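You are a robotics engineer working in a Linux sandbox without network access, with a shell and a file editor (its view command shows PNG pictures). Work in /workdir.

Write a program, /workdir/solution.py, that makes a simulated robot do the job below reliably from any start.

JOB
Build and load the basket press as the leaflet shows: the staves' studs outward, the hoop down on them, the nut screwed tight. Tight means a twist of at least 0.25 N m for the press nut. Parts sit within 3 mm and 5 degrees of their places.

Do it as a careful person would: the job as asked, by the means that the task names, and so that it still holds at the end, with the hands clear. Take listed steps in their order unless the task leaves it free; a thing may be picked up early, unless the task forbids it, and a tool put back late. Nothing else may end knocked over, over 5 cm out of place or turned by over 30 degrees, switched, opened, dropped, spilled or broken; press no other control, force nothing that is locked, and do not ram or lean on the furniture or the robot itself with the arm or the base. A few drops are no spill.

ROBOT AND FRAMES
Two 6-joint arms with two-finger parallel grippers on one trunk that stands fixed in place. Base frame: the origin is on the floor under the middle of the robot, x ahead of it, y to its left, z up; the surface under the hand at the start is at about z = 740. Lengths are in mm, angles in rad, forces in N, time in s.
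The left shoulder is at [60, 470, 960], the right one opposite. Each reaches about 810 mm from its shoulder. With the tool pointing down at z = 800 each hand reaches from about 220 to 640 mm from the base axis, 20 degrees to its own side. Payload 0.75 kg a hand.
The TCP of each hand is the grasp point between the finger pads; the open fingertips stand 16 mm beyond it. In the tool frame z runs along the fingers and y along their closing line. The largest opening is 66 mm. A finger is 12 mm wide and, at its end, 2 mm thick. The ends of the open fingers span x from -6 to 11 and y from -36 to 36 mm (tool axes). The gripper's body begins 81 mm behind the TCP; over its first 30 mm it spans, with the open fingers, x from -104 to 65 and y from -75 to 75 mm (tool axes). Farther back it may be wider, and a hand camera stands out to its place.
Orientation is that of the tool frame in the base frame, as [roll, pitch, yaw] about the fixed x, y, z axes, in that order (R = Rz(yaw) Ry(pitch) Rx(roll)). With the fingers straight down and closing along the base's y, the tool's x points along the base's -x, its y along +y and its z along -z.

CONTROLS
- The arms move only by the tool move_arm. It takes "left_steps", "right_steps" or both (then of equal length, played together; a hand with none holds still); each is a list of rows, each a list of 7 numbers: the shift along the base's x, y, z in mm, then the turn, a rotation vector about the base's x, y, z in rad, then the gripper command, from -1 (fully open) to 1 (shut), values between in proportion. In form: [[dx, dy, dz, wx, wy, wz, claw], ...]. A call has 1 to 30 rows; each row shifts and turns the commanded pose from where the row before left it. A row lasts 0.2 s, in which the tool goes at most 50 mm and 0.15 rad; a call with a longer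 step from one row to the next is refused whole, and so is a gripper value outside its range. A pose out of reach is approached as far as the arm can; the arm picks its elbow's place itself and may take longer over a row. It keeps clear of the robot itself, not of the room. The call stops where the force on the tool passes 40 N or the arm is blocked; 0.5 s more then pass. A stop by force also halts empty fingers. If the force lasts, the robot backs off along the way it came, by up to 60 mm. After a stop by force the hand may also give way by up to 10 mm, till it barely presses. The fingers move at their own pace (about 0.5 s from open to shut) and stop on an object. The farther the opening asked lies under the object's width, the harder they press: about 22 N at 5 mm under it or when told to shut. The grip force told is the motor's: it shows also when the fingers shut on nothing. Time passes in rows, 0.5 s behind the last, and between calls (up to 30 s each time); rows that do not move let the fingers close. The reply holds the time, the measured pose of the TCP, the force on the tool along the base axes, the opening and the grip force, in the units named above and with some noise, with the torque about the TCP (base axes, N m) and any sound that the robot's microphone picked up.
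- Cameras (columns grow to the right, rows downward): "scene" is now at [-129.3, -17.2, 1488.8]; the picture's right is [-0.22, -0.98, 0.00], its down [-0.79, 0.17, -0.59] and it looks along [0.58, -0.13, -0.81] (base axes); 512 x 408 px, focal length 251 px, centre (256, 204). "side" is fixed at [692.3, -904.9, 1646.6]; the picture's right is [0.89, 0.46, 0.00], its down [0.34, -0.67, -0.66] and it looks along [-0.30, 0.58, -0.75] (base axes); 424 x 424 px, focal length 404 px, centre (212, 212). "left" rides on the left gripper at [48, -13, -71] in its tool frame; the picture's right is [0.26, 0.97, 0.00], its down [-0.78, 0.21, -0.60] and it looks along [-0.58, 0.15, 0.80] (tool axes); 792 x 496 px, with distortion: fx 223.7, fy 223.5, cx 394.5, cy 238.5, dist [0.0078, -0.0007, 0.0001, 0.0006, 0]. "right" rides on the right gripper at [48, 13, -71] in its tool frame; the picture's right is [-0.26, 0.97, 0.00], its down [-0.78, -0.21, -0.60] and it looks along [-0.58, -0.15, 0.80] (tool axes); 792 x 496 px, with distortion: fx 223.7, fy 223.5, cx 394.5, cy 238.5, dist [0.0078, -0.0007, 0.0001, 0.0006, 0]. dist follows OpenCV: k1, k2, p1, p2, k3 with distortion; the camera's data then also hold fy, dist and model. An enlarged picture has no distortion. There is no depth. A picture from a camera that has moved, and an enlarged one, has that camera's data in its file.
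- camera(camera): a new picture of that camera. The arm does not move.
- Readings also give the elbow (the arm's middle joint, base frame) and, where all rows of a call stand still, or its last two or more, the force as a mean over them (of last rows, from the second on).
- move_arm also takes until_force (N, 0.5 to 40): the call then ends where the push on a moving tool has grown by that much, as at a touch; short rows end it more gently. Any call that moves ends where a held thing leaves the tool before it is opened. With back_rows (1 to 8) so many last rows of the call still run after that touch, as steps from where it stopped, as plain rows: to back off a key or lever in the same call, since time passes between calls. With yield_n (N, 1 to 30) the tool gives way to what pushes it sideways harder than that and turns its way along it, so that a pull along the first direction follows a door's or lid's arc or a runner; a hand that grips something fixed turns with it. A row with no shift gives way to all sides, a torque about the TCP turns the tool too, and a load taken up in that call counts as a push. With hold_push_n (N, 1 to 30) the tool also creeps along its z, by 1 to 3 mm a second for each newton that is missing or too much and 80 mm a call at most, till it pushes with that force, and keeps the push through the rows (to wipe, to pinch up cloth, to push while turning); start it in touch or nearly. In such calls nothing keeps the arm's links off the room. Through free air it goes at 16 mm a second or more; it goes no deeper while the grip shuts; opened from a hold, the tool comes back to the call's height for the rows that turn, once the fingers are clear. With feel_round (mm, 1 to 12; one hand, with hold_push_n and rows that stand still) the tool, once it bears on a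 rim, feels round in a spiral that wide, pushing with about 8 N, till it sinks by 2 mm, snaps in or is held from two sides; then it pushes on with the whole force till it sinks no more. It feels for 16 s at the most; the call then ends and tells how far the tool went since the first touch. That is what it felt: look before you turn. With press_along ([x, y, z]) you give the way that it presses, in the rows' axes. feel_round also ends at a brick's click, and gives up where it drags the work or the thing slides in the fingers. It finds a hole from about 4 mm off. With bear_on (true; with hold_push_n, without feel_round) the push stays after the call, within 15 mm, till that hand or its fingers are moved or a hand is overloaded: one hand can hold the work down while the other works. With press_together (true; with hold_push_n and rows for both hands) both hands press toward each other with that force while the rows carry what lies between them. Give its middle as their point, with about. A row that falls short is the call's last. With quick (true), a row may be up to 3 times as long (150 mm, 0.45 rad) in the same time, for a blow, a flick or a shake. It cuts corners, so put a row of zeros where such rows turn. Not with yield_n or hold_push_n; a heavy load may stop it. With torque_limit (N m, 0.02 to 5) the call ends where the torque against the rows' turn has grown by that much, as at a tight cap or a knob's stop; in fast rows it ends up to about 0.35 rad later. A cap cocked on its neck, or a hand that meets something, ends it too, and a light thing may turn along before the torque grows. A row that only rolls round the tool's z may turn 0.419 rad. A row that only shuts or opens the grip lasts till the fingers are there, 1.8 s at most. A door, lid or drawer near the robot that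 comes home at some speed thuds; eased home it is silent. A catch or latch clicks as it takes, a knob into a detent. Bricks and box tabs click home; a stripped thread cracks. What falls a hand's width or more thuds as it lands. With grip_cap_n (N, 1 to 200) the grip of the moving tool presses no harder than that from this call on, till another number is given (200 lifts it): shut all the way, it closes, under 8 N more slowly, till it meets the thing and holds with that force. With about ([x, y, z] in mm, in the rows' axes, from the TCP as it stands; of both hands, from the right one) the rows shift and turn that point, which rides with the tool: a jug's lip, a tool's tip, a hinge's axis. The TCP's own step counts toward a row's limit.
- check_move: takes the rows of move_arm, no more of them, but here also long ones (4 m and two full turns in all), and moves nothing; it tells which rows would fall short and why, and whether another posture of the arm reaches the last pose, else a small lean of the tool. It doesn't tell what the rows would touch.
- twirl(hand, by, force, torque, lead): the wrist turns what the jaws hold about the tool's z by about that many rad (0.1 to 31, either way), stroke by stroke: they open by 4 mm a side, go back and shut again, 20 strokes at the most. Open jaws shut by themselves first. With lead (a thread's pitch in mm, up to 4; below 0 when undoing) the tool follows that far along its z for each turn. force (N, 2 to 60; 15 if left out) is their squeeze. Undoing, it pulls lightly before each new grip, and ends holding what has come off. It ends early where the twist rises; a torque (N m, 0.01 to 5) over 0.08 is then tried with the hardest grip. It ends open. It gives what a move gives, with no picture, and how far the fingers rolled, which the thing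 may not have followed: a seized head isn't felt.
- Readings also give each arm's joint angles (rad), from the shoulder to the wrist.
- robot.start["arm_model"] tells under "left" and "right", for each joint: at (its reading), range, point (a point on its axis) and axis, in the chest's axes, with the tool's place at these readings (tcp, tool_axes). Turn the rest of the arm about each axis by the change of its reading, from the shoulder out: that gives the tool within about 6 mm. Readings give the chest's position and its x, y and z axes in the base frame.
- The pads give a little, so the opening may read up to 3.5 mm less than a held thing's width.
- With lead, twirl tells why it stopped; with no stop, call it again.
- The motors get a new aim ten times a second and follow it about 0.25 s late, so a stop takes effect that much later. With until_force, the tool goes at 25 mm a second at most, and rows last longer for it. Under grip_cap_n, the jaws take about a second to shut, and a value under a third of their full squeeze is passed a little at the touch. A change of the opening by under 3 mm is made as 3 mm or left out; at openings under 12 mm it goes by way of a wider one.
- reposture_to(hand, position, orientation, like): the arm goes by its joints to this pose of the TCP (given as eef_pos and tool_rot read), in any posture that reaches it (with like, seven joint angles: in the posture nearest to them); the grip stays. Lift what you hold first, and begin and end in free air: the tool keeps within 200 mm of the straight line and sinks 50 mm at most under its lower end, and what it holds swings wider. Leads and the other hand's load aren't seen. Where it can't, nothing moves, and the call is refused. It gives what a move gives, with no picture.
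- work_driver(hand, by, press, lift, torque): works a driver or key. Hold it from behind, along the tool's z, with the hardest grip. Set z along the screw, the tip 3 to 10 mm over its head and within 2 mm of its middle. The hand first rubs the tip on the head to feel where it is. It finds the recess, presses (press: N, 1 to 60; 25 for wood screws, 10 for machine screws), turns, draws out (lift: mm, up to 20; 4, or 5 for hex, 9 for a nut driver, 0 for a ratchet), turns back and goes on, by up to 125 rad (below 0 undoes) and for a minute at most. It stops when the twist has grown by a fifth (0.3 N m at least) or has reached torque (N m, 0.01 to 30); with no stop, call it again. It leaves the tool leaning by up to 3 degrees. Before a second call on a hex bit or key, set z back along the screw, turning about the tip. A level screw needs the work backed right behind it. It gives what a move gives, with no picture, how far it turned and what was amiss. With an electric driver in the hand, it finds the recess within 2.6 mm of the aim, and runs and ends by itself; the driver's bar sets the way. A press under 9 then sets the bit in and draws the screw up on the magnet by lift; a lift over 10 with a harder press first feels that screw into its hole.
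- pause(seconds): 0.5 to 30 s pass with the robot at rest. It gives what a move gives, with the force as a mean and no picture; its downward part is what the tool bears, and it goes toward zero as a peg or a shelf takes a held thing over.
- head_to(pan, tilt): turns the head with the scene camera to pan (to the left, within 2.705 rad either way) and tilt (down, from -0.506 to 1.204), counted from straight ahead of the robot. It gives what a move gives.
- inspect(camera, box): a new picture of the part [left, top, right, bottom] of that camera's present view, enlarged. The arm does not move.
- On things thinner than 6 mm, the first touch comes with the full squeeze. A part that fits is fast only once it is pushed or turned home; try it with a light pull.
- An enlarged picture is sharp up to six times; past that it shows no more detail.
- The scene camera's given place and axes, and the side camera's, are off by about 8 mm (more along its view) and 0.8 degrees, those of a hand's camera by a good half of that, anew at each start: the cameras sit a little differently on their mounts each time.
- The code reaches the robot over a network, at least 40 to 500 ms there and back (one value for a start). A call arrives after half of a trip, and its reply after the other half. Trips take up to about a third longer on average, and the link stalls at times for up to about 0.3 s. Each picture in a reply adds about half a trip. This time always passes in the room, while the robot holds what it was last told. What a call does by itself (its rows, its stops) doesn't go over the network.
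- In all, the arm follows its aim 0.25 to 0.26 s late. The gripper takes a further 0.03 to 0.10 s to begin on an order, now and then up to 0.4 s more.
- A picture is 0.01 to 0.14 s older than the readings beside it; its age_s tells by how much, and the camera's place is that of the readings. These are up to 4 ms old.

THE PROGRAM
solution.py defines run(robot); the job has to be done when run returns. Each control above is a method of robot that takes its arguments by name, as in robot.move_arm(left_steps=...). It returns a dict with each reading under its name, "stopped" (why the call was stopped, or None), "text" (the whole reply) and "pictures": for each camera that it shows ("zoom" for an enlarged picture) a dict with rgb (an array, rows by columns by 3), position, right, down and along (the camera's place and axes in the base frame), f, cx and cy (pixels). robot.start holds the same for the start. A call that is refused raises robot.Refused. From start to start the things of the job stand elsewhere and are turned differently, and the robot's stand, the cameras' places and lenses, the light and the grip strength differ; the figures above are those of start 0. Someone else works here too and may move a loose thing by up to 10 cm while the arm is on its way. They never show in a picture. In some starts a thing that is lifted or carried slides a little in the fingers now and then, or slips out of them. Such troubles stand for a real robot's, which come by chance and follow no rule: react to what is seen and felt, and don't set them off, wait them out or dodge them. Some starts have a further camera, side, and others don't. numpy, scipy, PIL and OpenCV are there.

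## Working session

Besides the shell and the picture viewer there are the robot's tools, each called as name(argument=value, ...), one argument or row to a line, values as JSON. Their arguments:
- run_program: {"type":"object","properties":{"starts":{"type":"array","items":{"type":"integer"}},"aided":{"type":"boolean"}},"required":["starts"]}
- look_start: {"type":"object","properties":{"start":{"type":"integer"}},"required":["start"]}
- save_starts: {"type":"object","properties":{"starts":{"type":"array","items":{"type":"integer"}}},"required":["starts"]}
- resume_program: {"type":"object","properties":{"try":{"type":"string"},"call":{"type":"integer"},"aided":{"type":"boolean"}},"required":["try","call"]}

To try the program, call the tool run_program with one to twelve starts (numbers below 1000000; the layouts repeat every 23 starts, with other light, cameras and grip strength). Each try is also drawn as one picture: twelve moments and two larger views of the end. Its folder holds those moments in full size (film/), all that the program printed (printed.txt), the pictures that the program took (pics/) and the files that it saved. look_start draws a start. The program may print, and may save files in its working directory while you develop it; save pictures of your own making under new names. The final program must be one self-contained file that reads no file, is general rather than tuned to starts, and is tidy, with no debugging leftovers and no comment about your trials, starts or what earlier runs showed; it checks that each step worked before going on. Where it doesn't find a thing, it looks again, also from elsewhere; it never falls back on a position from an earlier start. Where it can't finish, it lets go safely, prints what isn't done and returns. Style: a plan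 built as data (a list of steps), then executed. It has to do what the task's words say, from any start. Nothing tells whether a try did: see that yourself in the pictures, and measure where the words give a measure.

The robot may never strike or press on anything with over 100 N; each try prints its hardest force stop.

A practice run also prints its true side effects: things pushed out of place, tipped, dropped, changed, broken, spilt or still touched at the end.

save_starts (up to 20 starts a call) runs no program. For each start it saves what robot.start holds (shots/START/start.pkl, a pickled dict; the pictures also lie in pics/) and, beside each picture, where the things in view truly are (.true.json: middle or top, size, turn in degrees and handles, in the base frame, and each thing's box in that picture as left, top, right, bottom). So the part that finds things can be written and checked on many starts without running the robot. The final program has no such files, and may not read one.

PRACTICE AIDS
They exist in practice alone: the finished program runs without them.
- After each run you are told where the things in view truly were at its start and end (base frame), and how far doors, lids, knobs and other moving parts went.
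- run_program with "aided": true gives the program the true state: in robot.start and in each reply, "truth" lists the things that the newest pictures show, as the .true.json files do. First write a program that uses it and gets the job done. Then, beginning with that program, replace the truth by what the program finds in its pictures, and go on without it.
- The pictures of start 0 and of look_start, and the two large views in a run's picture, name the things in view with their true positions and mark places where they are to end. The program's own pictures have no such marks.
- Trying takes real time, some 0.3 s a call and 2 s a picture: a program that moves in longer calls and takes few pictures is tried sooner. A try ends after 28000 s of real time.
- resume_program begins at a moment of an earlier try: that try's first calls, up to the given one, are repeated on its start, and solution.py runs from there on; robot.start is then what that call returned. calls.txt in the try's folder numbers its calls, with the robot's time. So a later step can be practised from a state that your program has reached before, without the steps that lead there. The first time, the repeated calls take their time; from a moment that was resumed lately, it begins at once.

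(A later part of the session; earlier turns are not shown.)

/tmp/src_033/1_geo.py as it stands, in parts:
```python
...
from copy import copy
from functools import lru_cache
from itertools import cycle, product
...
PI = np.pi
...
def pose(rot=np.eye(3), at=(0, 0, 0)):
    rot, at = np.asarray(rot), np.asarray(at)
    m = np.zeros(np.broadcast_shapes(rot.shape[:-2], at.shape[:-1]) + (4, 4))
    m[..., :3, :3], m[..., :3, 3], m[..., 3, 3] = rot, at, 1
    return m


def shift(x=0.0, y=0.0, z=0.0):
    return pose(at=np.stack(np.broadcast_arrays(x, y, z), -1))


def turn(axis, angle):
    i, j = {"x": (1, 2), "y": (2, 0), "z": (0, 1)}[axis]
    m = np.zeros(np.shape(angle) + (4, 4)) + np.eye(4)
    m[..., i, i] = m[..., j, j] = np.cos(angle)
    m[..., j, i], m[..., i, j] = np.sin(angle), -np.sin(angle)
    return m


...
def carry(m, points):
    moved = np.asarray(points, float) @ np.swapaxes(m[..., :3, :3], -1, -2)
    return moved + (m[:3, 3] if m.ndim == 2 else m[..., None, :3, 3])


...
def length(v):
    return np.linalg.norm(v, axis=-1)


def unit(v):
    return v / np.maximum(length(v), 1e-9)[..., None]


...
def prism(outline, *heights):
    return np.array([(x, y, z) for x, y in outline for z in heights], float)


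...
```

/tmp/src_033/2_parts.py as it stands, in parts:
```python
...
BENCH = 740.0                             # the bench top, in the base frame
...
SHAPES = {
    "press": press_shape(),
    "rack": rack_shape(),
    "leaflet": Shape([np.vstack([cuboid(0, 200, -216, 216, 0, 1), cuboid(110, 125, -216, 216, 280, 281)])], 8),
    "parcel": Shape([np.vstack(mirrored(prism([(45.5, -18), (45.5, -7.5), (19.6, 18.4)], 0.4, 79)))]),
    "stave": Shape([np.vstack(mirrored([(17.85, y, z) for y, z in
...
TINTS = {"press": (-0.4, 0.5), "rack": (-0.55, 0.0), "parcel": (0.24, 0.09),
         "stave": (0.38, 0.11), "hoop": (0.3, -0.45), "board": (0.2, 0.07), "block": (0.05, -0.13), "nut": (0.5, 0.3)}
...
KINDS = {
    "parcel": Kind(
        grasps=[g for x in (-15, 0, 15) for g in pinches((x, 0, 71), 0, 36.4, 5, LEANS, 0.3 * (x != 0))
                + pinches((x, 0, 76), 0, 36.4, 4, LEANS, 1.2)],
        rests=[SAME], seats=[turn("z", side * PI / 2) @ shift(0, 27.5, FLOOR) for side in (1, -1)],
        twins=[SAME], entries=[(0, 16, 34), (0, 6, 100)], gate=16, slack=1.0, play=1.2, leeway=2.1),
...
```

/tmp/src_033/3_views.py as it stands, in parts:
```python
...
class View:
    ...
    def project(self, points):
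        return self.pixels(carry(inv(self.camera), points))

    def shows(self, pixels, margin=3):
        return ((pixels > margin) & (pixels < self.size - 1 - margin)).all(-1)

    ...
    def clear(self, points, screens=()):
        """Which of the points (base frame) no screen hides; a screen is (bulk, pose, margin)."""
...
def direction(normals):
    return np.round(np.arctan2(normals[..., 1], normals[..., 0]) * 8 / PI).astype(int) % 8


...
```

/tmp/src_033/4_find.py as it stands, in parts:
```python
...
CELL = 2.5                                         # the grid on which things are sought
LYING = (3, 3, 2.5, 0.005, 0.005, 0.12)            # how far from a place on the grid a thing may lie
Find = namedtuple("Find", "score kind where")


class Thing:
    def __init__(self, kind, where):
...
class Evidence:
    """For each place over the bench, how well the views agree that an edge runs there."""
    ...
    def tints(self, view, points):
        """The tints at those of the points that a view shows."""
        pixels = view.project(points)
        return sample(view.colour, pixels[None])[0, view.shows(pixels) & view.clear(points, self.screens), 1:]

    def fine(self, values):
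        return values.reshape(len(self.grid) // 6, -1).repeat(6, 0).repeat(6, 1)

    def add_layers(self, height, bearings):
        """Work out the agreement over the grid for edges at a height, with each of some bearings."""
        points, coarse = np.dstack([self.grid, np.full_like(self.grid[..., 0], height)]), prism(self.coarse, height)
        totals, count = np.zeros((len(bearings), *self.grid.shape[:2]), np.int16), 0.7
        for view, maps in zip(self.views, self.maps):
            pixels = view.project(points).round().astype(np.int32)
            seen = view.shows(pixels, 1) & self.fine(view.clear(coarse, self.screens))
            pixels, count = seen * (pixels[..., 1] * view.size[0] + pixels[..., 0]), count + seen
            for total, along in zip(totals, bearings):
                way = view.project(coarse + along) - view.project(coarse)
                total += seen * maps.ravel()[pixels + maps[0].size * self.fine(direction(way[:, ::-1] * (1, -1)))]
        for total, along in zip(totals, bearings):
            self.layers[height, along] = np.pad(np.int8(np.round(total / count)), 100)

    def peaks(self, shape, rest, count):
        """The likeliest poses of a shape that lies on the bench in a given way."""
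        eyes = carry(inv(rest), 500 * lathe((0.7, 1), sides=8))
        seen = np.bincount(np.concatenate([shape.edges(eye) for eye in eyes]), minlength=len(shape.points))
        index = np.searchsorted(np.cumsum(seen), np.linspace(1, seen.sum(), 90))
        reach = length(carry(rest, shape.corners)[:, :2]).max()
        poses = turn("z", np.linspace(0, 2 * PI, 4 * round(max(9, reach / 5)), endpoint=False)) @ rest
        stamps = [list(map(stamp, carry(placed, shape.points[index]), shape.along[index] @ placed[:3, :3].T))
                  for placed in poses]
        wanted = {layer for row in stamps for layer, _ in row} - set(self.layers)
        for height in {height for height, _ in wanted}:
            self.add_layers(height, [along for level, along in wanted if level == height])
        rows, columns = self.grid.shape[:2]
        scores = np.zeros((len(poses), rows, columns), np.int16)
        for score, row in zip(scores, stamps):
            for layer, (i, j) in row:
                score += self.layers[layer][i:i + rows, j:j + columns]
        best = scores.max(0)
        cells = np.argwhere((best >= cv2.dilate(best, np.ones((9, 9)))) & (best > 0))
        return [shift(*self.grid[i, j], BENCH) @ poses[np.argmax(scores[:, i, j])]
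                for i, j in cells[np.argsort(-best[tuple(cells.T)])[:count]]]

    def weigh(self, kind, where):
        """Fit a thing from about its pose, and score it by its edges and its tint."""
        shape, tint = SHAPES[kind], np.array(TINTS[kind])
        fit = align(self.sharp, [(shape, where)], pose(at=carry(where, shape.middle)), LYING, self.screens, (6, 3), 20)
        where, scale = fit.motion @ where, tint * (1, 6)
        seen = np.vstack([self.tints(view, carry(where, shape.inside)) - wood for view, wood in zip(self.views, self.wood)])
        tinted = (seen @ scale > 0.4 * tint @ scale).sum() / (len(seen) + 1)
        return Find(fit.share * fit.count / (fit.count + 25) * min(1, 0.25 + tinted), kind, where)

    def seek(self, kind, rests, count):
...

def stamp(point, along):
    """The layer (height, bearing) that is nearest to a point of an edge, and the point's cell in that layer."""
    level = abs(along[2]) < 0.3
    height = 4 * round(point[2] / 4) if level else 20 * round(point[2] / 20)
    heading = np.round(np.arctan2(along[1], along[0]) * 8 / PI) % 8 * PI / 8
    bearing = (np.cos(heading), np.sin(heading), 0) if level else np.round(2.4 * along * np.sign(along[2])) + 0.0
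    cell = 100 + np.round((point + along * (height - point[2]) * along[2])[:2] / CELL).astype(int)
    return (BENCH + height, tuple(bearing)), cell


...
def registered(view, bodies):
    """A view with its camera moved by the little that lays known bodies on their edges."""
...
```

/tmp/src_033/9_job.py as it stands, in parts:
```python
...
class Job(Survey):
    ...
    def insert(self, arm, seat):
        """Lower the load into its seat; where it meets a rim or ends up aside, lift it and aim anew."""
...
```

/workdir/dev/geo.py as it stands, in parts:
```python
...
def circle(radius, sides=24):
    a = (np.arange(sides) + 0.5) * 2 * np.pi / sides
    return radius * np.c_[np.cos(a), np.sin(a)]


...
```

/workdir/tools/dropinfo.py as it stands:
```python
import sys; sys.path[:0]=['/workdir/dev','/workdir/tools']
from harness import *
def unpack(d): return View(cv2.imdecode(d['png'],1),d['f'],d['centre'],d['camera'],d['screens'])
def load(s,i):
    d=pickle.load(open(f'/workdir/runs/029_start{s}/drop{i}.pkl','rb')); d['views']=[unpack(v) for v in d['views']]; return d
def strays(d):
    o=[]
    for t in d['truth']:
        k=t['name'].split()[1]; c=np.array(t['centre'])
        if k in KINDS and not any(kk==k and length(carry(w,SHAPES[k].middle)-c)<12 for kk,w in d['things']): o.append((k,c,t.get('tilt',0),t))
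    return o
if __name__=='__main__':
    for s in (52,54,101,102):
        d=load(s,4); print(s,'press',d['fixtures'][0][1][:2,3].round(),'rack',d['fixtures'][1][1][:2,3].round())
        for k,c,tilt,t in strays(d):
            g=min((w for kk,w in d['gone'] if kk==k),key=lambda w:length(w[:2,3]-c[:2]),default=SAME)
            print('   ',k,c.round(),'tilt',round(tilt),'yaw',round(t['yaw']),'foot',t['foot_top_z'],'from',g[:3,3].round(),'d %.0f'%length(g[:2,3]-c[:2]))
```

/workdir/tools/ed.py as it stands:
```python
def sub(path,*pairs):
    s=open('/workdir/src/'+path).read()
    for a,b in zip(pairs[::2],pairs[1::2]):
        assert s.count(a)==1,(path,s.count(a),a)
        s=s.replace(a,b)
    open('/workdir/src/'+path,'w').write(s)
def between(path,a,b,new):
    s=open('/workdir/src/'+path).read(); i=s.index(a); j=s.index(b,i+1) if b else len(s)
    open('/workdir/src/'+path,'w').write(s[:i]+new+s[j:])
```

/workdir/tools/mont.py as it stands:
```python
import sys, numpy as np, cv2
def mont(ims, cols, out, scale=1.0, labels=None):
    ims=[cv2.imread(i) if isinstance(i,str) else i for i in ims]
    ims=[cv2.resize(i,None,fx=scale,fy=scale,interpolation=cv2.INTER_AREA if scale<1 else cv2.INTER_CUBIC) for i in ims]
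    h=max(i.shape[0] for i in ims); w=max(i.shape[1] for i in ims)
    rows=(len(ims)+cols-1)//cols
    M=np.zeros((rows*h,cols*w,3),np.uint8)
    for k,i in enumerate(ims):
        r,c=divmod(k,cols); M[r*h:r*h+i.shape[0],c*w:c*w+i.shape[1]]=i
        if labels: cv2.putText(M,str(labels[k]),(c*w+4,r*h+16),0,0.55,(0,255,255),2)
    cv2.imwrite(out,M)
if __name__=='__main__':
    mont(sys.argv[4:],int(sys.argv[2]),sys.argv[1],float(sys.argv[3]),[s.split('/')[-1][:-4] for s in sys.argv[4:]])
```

View /tmp/m.jpg

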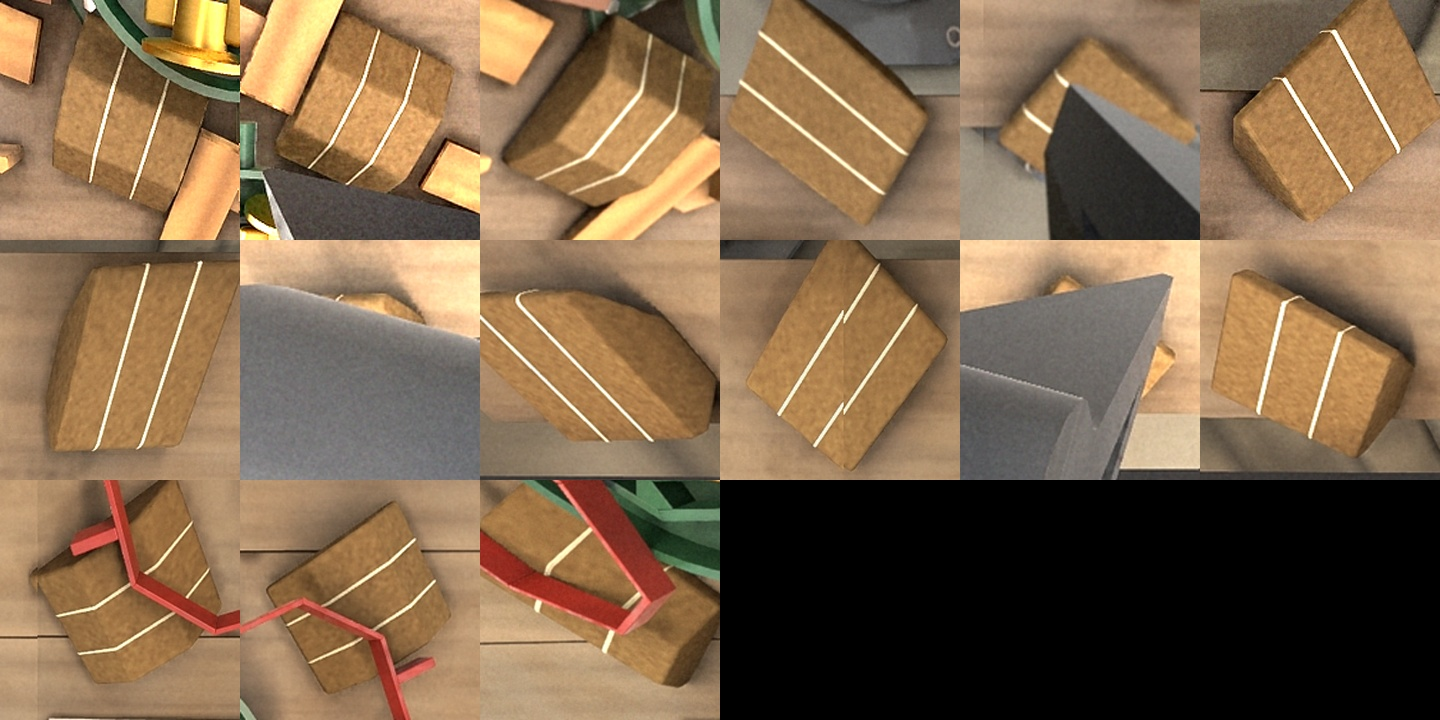

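```bash
cd /workdir && python3 - <<'E'
import sys; sys.path.insert(0,'tools')
from ed import *
sub('4_find.py',
'''LYING = (3, 3, 2.5, 0.005, 0.005, 0.12)            # how far from a place on the grid a thing may lie
''','''LYING = (3, 3, 2.5, 0.005, 0.005, 0.12)            # how far from a place on the grid a thing may lie
LEANING = (3, 3, 3, 0.14, 0.14, 0.14)              # the same for one that is not flat on the bench
BEARINGS = unit(np.array([b for b in product(range(-2, 3), repeat=3) if b > (0, 0, 0) and np.gcd.reduce(b) == 1]))
TUMBLES = pose(Rotation.from_quat(np.random.default_rng(0).normal(size=(3500, 4))).as_matrix())
''',
'''    def add_layers(self, height, bearings):
        """Work out the agreement over the grid for edges at a height, with each of some bearings."""
''','''    def agreement(self, height, bearings):
        """The agreement over the grid for edges at a height, with each of some bearings."""
''',
'''        for total, along in zip(totals, bearings):
            self.layers[height, along] = np.pad(np.int8(np.round(total / count)), 100)
''','''        return totals / np.float32(count)

    @cached_property
    def volume(self):
        """The agreement (0 to 5) for each bearing, on a grid of twice the cell that also runs upward."""
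        return np.stack([[np.uint8(np.clip(cv2.pyrDown(layer) / 4 + 1.5, 0, 5)) for layer in self.agreement(z, BEARINGS)]
                         for z in BENCH + np.arange(0, 220, 2 * CELL)], 1)
''',
'''            self.add_layers(height, [along for level, along in wanted if level == height])
''','''            bearings = [along for level, along in wanted if level == height]
            for along, layer in zip(bearings, self.agreement(height, bearings)):
                self.layers[height, along] = np.pad(np.int8(np.round(layer)), 100)
''',
'''    def weigh(self, kind, where):
''','''    def tumbled(self, kind, count):
        """Like peaks, for a part that may lean on other things or lie on them."""
        shape, size, ranked = SHAPES[kind], self.volume.shape[1:], []
        flat = self.volume.reshape(len(BEARINGS), -1)
        for placed in [*TUMBLES, *(turn("z", k * PI / 20) @ rest for rest in KINDS[kind].rests for k in range(40))]:
            placed = shift(*-carry(placed, shape.corners).min(0)) @ placed
            upper = np.flatnonzero(np.maximum(shape.n1 @ placed[2, :3], shape.n2 @ placed[2, :3]) > 0.1)
            index = upper[np.linspace(0, len(upper) - 1, 48).astype(int)]
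            x, y, z = np.round(carry(placed, shape.points[index]) / (2 * CELL)).astype(int).T
            starts = np.ravel_multi_index((z, x, y), size)
            score = np.zeros(flat.shape[1] - starts.max(), np.uint8)
            for k, start in zip(np.abs(shape.along[index] @ (BEARINGS @ placed[:3, :3]).T).argmax(1), starts):
                score += flat[k, start:start + len(score)]
            z, x, y = np.unravel_index(np.argmax(score), size)
            ranked.append((-int(score.max()), shift(*self.grid[2 * x, 2 * y], BENCH + 2 * CELL * z) @ placed))
        poses = np.array([where for _, where in sorted(ranked, key=lambda entry: entry[0])[:600]])
        middles = carry(poses, shape.middle[None])
        return poses[np.tril(length(middles - middles[:, 0]) < 25).sum(1) <= 5][:count]

    def weigh(self, kind, where, spread=LYING):
''',
"pose(at=carry(where, shape.middle)), LYING, self.screens, (6, 3), 20)","pose(at=carry(where, shape.middle)), spread, self.screens, (6, 3), 20)")
sub('1_geo.py','from functools import lru_cache','from functools import cached_property, lru_cache')
E
tools/build.sh
cat > tools/tumb.py <<'E'
import sys; sys.path[:0]=['/workdir/dev','/workdir/tools']
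from dropinfo import *
s,i=int(sys.argv[1]),int(sys.argv[2]); d=load(s,i); S=strays(d)
bodies=[(SHAPES[k],w) for k,w in d['fixtures']+d['things']]
V=[registered(v,bodies) for v in d['views']]
ev=Evidence(V,bodies,d['fixtures'][0][1][1,3]); t0=time.time(); v=ev.volume; print('volume',v.shape,np.bincount(v[::7].ravel())/v[::7].size*100,'%.0fs'%(time.time()-t0))
for kind in sorted({k for k,*_ in S}):
    t0=time.time(); P=ev.tumbled(kind,20); t1=time.time(); F=[ev.weigh(kind,w,LEANING) for w in P]
    print(kind,[(c.round(),round(t)) for k,c,t,_ in S if k==kind],'%.0fs %.0fs'%(t1-t0,time.time()-t1))
    print('   ',' '.join('%.2f:%d/%d'%(f.score,min(length(carry(f.where,SHAPES[kind].middle)-c) for k,c,*_ in S if k==kind),np.degrees(np.arccos(f.where[2,2]*.9999))) for f in F),flush=True)
E
(OMP_NUM_THREADS=1 python3 tools/tumb.py 102 0 > /tmp/a.txt 2>&1 &  OMP_NUM_THREADS=1 python3 tools/tumb.py 101 1 > /tmp/b.txt 2>&1; wait); cat /tmp/a.txt /tmp/b.txt
```

```text
volume (49, 44, 135, 246) [ 6.33 63.97 15.79  7.41  3.56  2.94] 16s
board [(array([ 281., -193.,  765.]), 90)] 5s 1s
    0.51:1/89 0.49:1/86 0.00:424/1 0.04:319/92 0.04:323/82 0.17:425/1 0.15:223/98 0.06:276/63 0.40:13/91 0.06:283/116 0.04:441/94 0.07:289/63 0.04:298/87 0.03:296/50 0.14:424/1 0.04:328/58 0.14:183/93 0.04:323/91 0.05:321/92 0.16:190/94
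parcel [(array([ 554., -302.,  767.]), 77)] 5s 1s
    0.03:466/90 0.00:616/0 0.25:244/1 0.26:185/1 0.11:229/45 0.05:697/84 0.31:241/8 0.22:235/3 0.06:360/88 0.05:452/93 0.06:615/174 0.12:247/89 0.11:228/92 0.04:100/107 0.06:611/1 0.13:266/1 0.03:378/83 0.18:218/31 0.08:395/93 0.24:187/2
stave [(array([578., 186., 756.]), 76), (array([ 566., -180.,  746.]), 86)] 6s 1s
    0.06:228/51 0.04:241/23 0.04:275/2 0.10:216/91 0.04:213/50 0.09:67/150 0.06:226/82 0.08:202/90 0.08:194/93 0.03:270/2 0.04:214/134 0.08:250/28 0.06:254/8 0.08:257/2 0.06:252/47 0.04:205/80 0.03:265/2 0.04:257/1 0.08:252/4 0.04:223/45
volume (49, 44, 135, 246) [ 8.95 59.93 15.52  7.5   3.86  4.23] 16s
block [(array([445., -11., 757.]), 90)] 5s 1s
    0.11:112/87 0.64:5/7 0.09:113/5 0.11:112/7 0.10:135/83 0.12:111/101 0.11:110/38 0.10:110/135 0.00:380/0 0.07:464/106 0.10:136/86 0.11:112/7 0.10:136/91 0.08:144/81 0.00:380/0 0.64:5/7 0.10:279/86 0.09:134/83 0.09:144/98 0.64:5/7
board [(array([ 611., -201.,  753.]), 0)] 6s 1s
    0.00:280/0 0.61:5/0 0.00:280/0 0.52:535/114 0.19:130/95 0.14:579/66 0.54:6/2 0.24:149/135 0.35:462/114 0.00:280/0 0.00:296/116 0.48:547/115 0.31:206/133 0.43:485/116 0.03:210/80 0.00:470/117 0.24:128/132 0.60:5/0 0.22:144/133 0.06:169/128
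nut [(array([ 421., -125.,  818.]), 90)] 8s 2s
    0.27:7/4 0.20:107/93 0.27:7/3 0.28:6/1 0.29:7/1 0.26:6/2 0.09:98/65 0.07:301/76 0.17:101/99 0.06:432/129 0.16:104/84 0.10:214/92 0.20:84/138 0.21:99/139 0.16:104/88 0.20:95/127 0.24:106/123 0.00:484/116 0.15:112/93 0.24:108/141
parcel [(array([365., -76., 762.]), 93)] 4s 1s
    0.03:725/92 0.03:371/93 0.03:653/82 0.10:652/88 0.09:756/90 0.00:357/1 0.23:145/4 0.21:151/131 0.03:371/92 0.09:501/90 0.07:592/88 0.24:143/2 0.06:717/88 0.26:80/2 0.04:726/87 0.05:394/97 0.06:488/88 0.29:152/6 0.26:159/123 0.03:656/90
stave [(array([ 506., -124.,  813.]), 90), (array([ 684., -151.,  746.]), 86), (array([419.,  28., 746.]), 86), (array([574., 270., 792.]), 0)] 6s 1s
    0.18:456/81 0.55:333/98 0.09:580/46 0.09:158/77 0.08:506/72 0.57:4/89 0.10:484/54 0.04:511/73 0.04:403/165 0.74:6/89 0.14:349/57 0.47:299/69 0.15:316/118 0.08:478/94 0.04:554/64 0.12:354/100 0.10:373/83 0.07:158/55 0.08:169/132 0.06:456/55
```

```bash
cd /workdir && cat > tools/tumb.py <<'E'
import sys; sys.path[:0]=['/workdir/dev','/workdir/tools']
from dropinfo import *
s,i=int(sys.argv[1]),int(sys.argv[2]); d=load(s,i); S=strays(d)
bodies=[(SHAPES[k],w) for k,w in d['fixtures']+d['things']]
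V=[registered(v,bodies) for v in d['views']]
ev=Evidence(V,bodies,d['fixtures'][0][1][1,3]); t0=time.time()
vol=np.stack([[np.int8(cv2.pyrDown(l)) for l in ev.agreement(z,BEARINGS)] for z in BENCH+np.arange(0,220,5)],1)
m=vol.max(0); print(np.percentile(m,[50,90,99,99.9]))
top=np.clip(np.vstack([m[:5].max(0),m[5:14].max(0),m[14:].max(0)]).astype(int)*6,0,255).astype(np.uint8)
top=cv2.cvtColor(cv2.resize(top[::1,::-1],None,fx=3,fy=3,interpolation=cv2.INTER_NEAREST),cv2.COLOR_GRAY2BGR)
for k,c,*_ in S:
    p=(c[:2]-ev.grid[0,0])/5; cv2.circle(top,(int((245-p[1])*3),int(p[0]*3)),36,(0,0,255),1)
cv2.imwrite(sys.argv[3],top)
E
(OMP_NUM_THREADS=1 python3 tools/tumb.py 102 0 /tmp/a.png &  OMP_NUM_THREADS=1 python3 tools/tumb.py 101 1 /tmp/b.png; wait); python3 tools/mont.py /tmp/m.jpg 2 0.9 /tmp/a.png /tmp/b.png
```

```text
[ 5. 20. 37. 46.]
[ 5. 18. 31. 41.]
```

View /tmp/m.jpg

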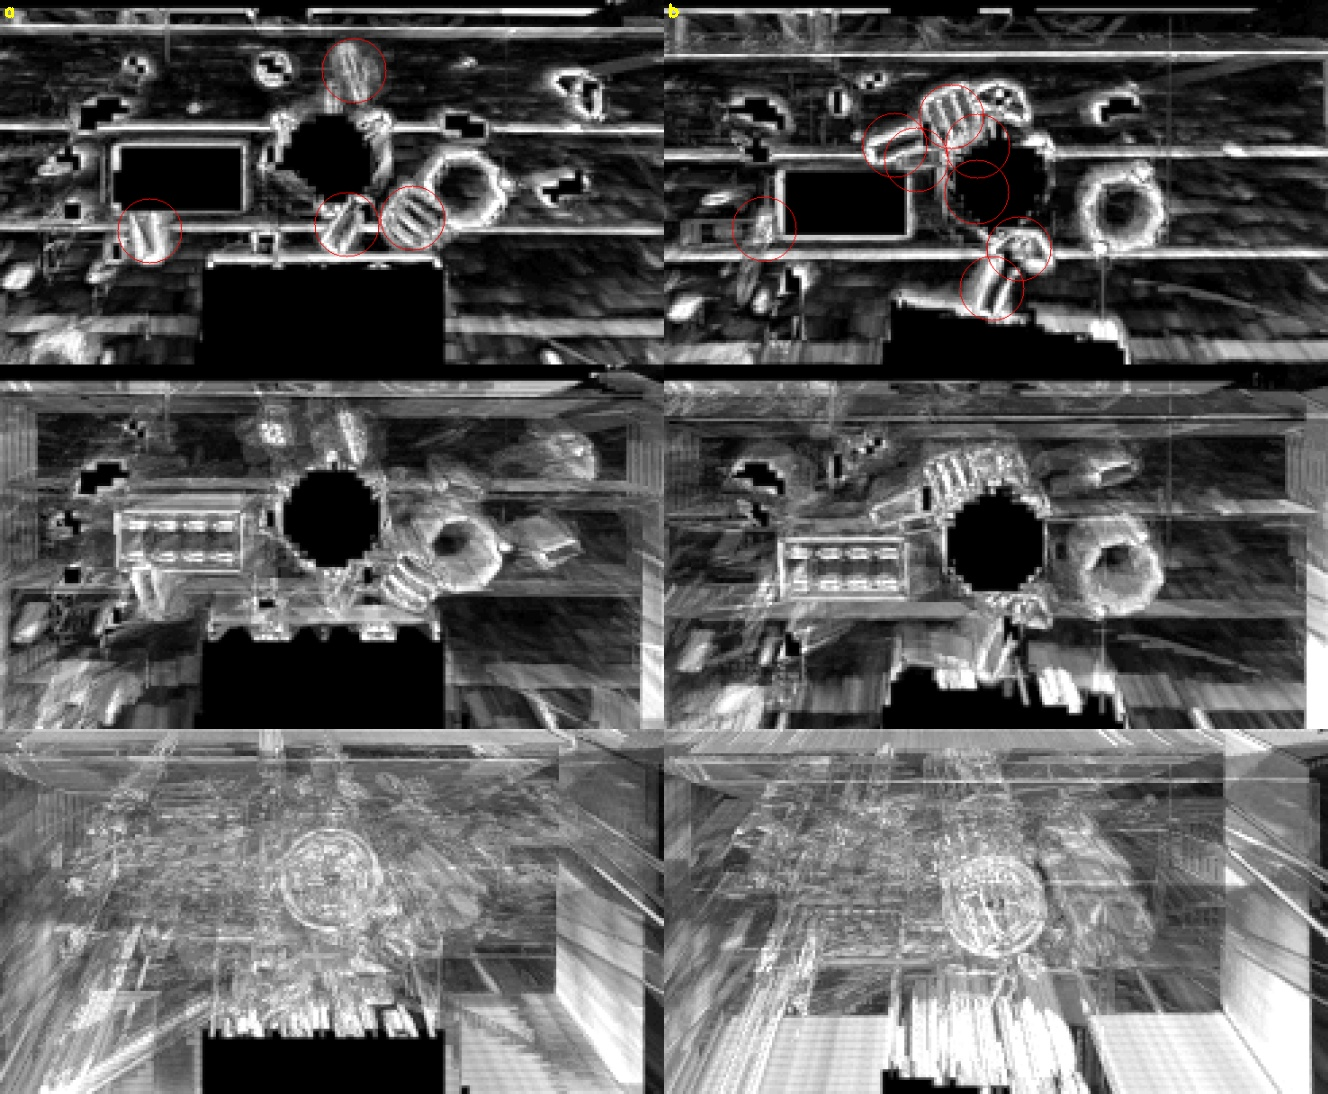

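```bash
cd /workdir && cat > tools/tintv.py <<'E'
import sys; sys.path[:0]=['/workdir/dev','/workdir/tools']
from dropinfo import *
from mont import mont
ims=[]
for s,i,j in ((102,2,3),(54,2,6),(101,2,3)):
    d=load(s,i); bodies=[(SHAPES[k],w) for k,w in d['fixtures']+d['things']]
    ev=Evidence(d['views'],bodies,d['fixtures'][0][1][1,3]); v=ev.views[j]; wood=ev.wood[j]
    ims.append(np.clip(v.rgb[...,::-1]*(110/np.median(v.rgb)),0,255).astype(np.uint8))
    m=[]
    for kind in('parcel','stave','block'):
        tint=np.array(TINTS[kind]); scale=tint*(1,6)
        m.append((cv2.GaussianBlur(v.colour[...,1:],(0,0),0.8)-wood)@scale>0.4*tint@scale)
    ims.append(np.uint8(np.dstack(m[::-1])*255))
mont(ims,2,'/tmp/m.jpg',0.85)
E
python3 tools/tintv.py
```

```text
(no output)
```

View /tmp/m.jpg

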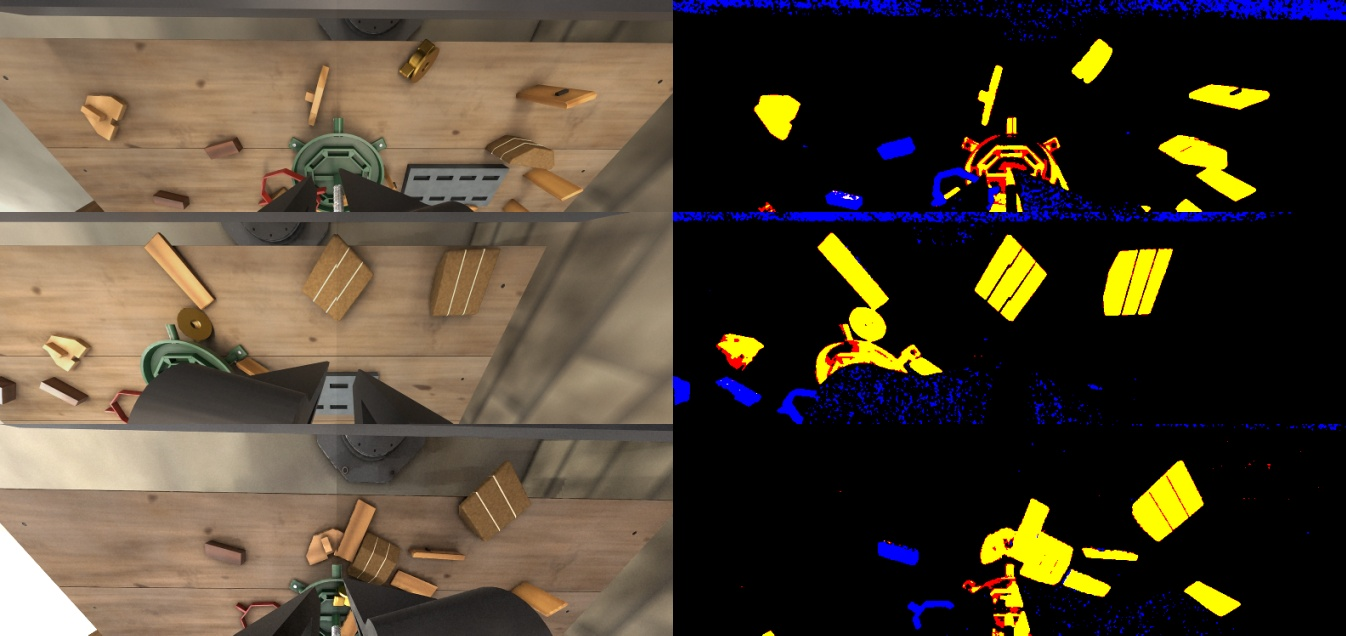

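```bash
cd /workdir && python3 - <<'E'
import sys; sys.path.insert(0,'tools')
from ed import *
between('4_find.py','    def agreement(self','    def peaks(','''    def agreement(self, pictures, height, bearings):
        """The mean of the views' maps over the grid at a height, for edges with each of some bearings."""
        points, coarse = np.dstack([self.grid, np.full_like(self.grid[..., 0], height)]), prism(self.coarse, height)
        totals, count = np.zeros((len(bearings), *self.grid.shape[:2]), np.int16), 0.7
        for view, maps in zip(self.views, pictures):
            pixels = view.project(points).round().astype(np.int32)
            seen = view.shows(pixels, 1) & self.fine(view.clear(coarse, self.screens))
            pixels, count = seen * (pixels[..., 1] * view.size[0] + pixels[..., 0]), count + seen
            for total, along in zip(totals, bearings):
                way = view.project(coarse + along) - view.project(coarse)
                total += seen * maps.ravel()[pixels + maps[0].size * self.fine(direction(way[:, ::-1] * (1, -1)))]
        return totals / np.float32(count)

    def volume(self, kind):
        """On a grid of twice the cell that also runs upward: a kind's edges of each bearing, and its inside (0 to 5)."""
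        masks = [np.int8([cv2.dilate(np.uint8(tinted(kind, view.colour[..., 1:] - wood)), None)] * 8)
                 for view, wood in zip(self.views, self.wood)]
        slabs = []
        for height in BENCH + np.arange(0, 220, 2 * CELL):
            inside = self.agreement(masks, height, BEARINGS[:1])[0] ** 3
            layers = [*self.agreement(self.maps, height, BEARINGS) * cv2.dilate(inside, None) / 3, 6 * inside]
            slabs.append(np.uint8([np.clip(cv2.pyrDown(layer) + 0.5, 0, 5) for layer in layers]))
        return np.stack(slabs, 1)

''')
between('4_find.py','    def tumbled(self','    def weigh(','''    def tumbled(self, kind, count):
        """Like peaks, for a part that may lean on other things or lie on them."""
        shape, volume, ranked = SHAPES[kind], self.volume(kind), []
        flat, size = volume.reshape(len(volume), -1), volume.shape[1:]
        for placed in [*TUMBLES, *(turn("z", k * PI / 20) @ rest for rest in KINDS[kind].rests for k in range(40))]:
            placed = shift(*-carry(placed, shape.corners).min(0)) @ placed
            upper = np.flatnonzero(np.maximum(shape.n1 @ placed[2, :3], shape.n2 @ placed[2, :3]) > 0.1)
            index = upper[np.linspace(0, len(upper) - 1, 40).astype(int)]
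            x, y, z = np.round(carry(placed, [*shape.points[index], *shape.inside[:10]]) / (2 * CELL)).astype(int).T
            layers = [*np.abs(shape.along[index] @ (BEARINGS @ placed[:3, :3]).T).argmax(1), *[-1] * 10]
            starts = np.ravel_multi_index((z, x, y), size)
            score = np.zeros(flat.shape[1] - starts.max(), np.uint8)
            for layer, start in zip(layers, starts):
                score += flat[layer, start:start + len(score)]
            z, x, y = np.unravel_index(np.argmax(score), size)
            ranked.append((-int(score.max()), shift(*self.grid[2 * x, 2 * y], BENCH + 2 * CELL * z) @ placed))
        poses = np.array([where for _, where in sorted(ranked, key=lambda entry: entry[0])[:600]])
        middles = carry(poses, shape.middle[None])
        return poses[np.tril(length(middles - middles[:, 0]) < 25).sum(1) <= 6][:count]

''')
sub('4_find.py','self.agreement(height, bearings)):','self.agreement(self.maps, height, bearings)):',
'''        shape, tint = SHAPES[kind], np.array(TINTS[kind])
''','''        shape = SHAPES[kind]
''',
'''        where, scale = fit.motion @ where, tint * (1, 6)
''','''        where = fit.motion @ where
''',
'''        tinted = (seen @ scale > 0.4 * tint @ scale).sum() / (len(seen) + 1)
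        return Find(fit.share * fit.count / (fit.count + 25) * min(1, 0.25 + tinted), kind, where)
''','''        alike = tinted(kind, seen).sum() / (len(seen) + 1)
        return Find(fit.share * fit.count / (fit.count + 25) * min(1, 0.25 + alike), kind, where)
''',
'''def stamp(point, along):''','''def tinted(kind, tints):
    """Which tints, counted from the bench's, are those of a kind of thing."""
    own = np.array(TINTS[kind])
    return ((tints - 0.4 * own) @ (own * (1, 6)) > 0) & (tints[..., 0] * own[0] > -0.03)


def stamp(point, along):''')
sub('1_geo.py','from functools import cached_property, lru_cache','from functools import lru_cache')
E
tools/build.sh
cat > tools/tumb.py <<'E'
import sys; sys.path[:0]=['/workdir/dev','/workdir/tools']
from dropinfo import *
s,i=int(sys.argv[1]),int(sys.argv[2]); d=load(s,i); S=strays(d)
bodies=[(SHAPES[k],w) for k,w in d['fixtures']+d['things']]
V=[registered(v,bodies) for v in d['views']]
ev=Evidence(V,bodies,d['fixtures'][0][1][1,3])
for kind in sys.argv[3:] or sorted({k for k,*_ in S}):
    t0=time.time(); P=ev.tumbled(kind,24); t1=time.time(); F=[ev.weigh(kind,w,LEANING) for w in P]
    print(kind,[(c.round(),round(t)) for k,c,t,_ in S if k==kind],'%.0fs %.0fs'%(t1-t0,time.time()-t1))
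    print('   ',' '.join('%.2f:%d/%d'%(f.score,min(length(carry(f.where,SHAPES[kind].middle)-c) for k,c,*_ in S if k==kind),np.degrees(np.arccos(f.where[2,2]*.9999))) for f in F),flush=True)
E
(OMP_NUM_THREADS=1 python3 tools/tumb.py 102 0 > /tmp/a.txt 2>&1 &  OMP_NUM_THREADS=1 python3 tools/tumb.py 101 1 > /tmp/b.txt 2>&1; wait); cat /tmp/a.txt /tmp/b.txt
```

```text
board [(array([ 281., -193.,  765.]), 90)] 26s 2s
    0.51:1/89 0.49:1/86 0.16:425/0 0.41:14/92 0.45:421/0 0.30:275/78 0.19:277/89 0.42:3/90 0.24:282/98 0.17:425/1 0.27:17/101 0.23:276/82 0.35:420/2 0.22:284/154 0.34:1/89 0.22:476/151 0.20:478/15 0.15:283/88 0.16:296/1 0.20:280/32 0.23:289/89 0.28:483/33 0.24:481/29 0.27:422/20
parcel [(array([ 554., -302.,  767.]), 77)] 30s 1s
    0.41:2/77 0.38:2/101 0.00:616/0 0.42:6/102 0.42:2/76 0.42:6/76 0.40:4/102 0.06:611/1 0.06:615/174 0.18:477/85 0.08:500/173 0.12:616/0 0.04:252/6 0.05:581/1 0.15:475/88 0.05:543/2 0.13:47/95 0.04:617/0 0.18:470/92 0.18:476/87
stave [(array([578., 186., 756.]), 76), (array([ 566., -180.,  746.]), 86)] 31s 1s
    0.77:7/75 0.75:7/104 0.49:7/104 0.74:7/75 0.76:7/75 0.51:10/77 0.21:131/132 0.82:5/94 0.20:300/91 0.59:7/84 0.21:128/118 0.83:5/85 0.23:125/47 0.58:7/84 0.68:8/93 0.49:9/85 0.20:132/85 0.23:266/72 0.27:134/47 0.32:125/87 0.13:161/1 0.23:121/111 0.00:162/0 0.18:138/92
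block [(array([445., -11., 757.]), 90)] 27s 1s
    0.64:5/7 0.65:5/90 0.64:5/7 0.64:5/7 0.64:5/172 0.65:5/172 0.00:380/0 0.00:380/0 0.00:380/0 0.00:380/178 0.40:379/4 0.12:380/1 0.09:442/48 0.07:434/98 0.14:433/72 0.09:441/47 0.08:442/3 0.07:439/4 0.08:410/32 0.12:425/117 0.07:439/4 0.11:415/44 0.06:412/90 0.09:441/9
board [(array([ 611., -201.,  753.]), 0)] 28s 2s
    0.00:281/1 0.61:5/0 0.64:281/3 0.40:280/6 0.61:5/0 0.19:282/28 0.61:5/0 0.42:9/13 0.26:284/14 0.21:139/97 0.17:277/25 0.42:12/10 0.41:10/170 0.21:281/26 0.16:287/106 0.16:277/55 0.20:287/117 0.18:291/112 0.17:300/58 0.20:281/41 0.21:279/158 0.14:281/149 0.13:274/91 0.16:290/2
nut [(array([ 421., -125.,  818.]), 90)] 32s 1s
    0.28:78/85 0.31:98/98 0.27:97/90 0.23:98/78 0.25:99/82 0.25:98/82 0.60:5/89 0.43:4/87 0.60:5/89 0.27:94/100 0.27:78/101 0.54:5/89 0.42:5/85 0.24:95/88 0.59:4/89 0.30:84/102
parcel [(array([365., -76., 762.]), 93)] 26s 2s
    0.57:3/87 0.26:10/87 0.57:3/92 0.29:9/94 0.53:3/91 0.28:25/96 0.28:25/99 0.12:141/178 0.50:141/1 0.49:142/1 0.08:356/1 0.49:142/1 0.26:30/81 0.23:30/97 0.38:150/0 0.18:59/4 0.45:137/0 0.25:35/93 0.19:45/24 0.24:62/41 0.06:352/2 0.22:63/47 0.25:67/140 0.19:63/89
stave [(array([ 506., -124.,  813.]), 90), (array([ 684., -151.,  746.]), 86), (array([419.,  28., 746.]), 86), (array([574., 270., 792.]), 0)] 26s 2s
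    0.72:5/89 0.74:6/89 0.72:5/89 0.71:5/89 0.72:5/89 0.75:6/89 0.73:4/92 0.57:6/86 0.74:5/86 0.65:7/92 0.74:5/86 0.55:6/93 0.32:1/172 0.31:131/133 0.29:130/137 0.26:126/130 0.28:127/42 0.28:126/137 0.24:158/41 0.35:156/138 0.33:2/178 0.34:156/41 0.00:105/0 0.24:156/33
```

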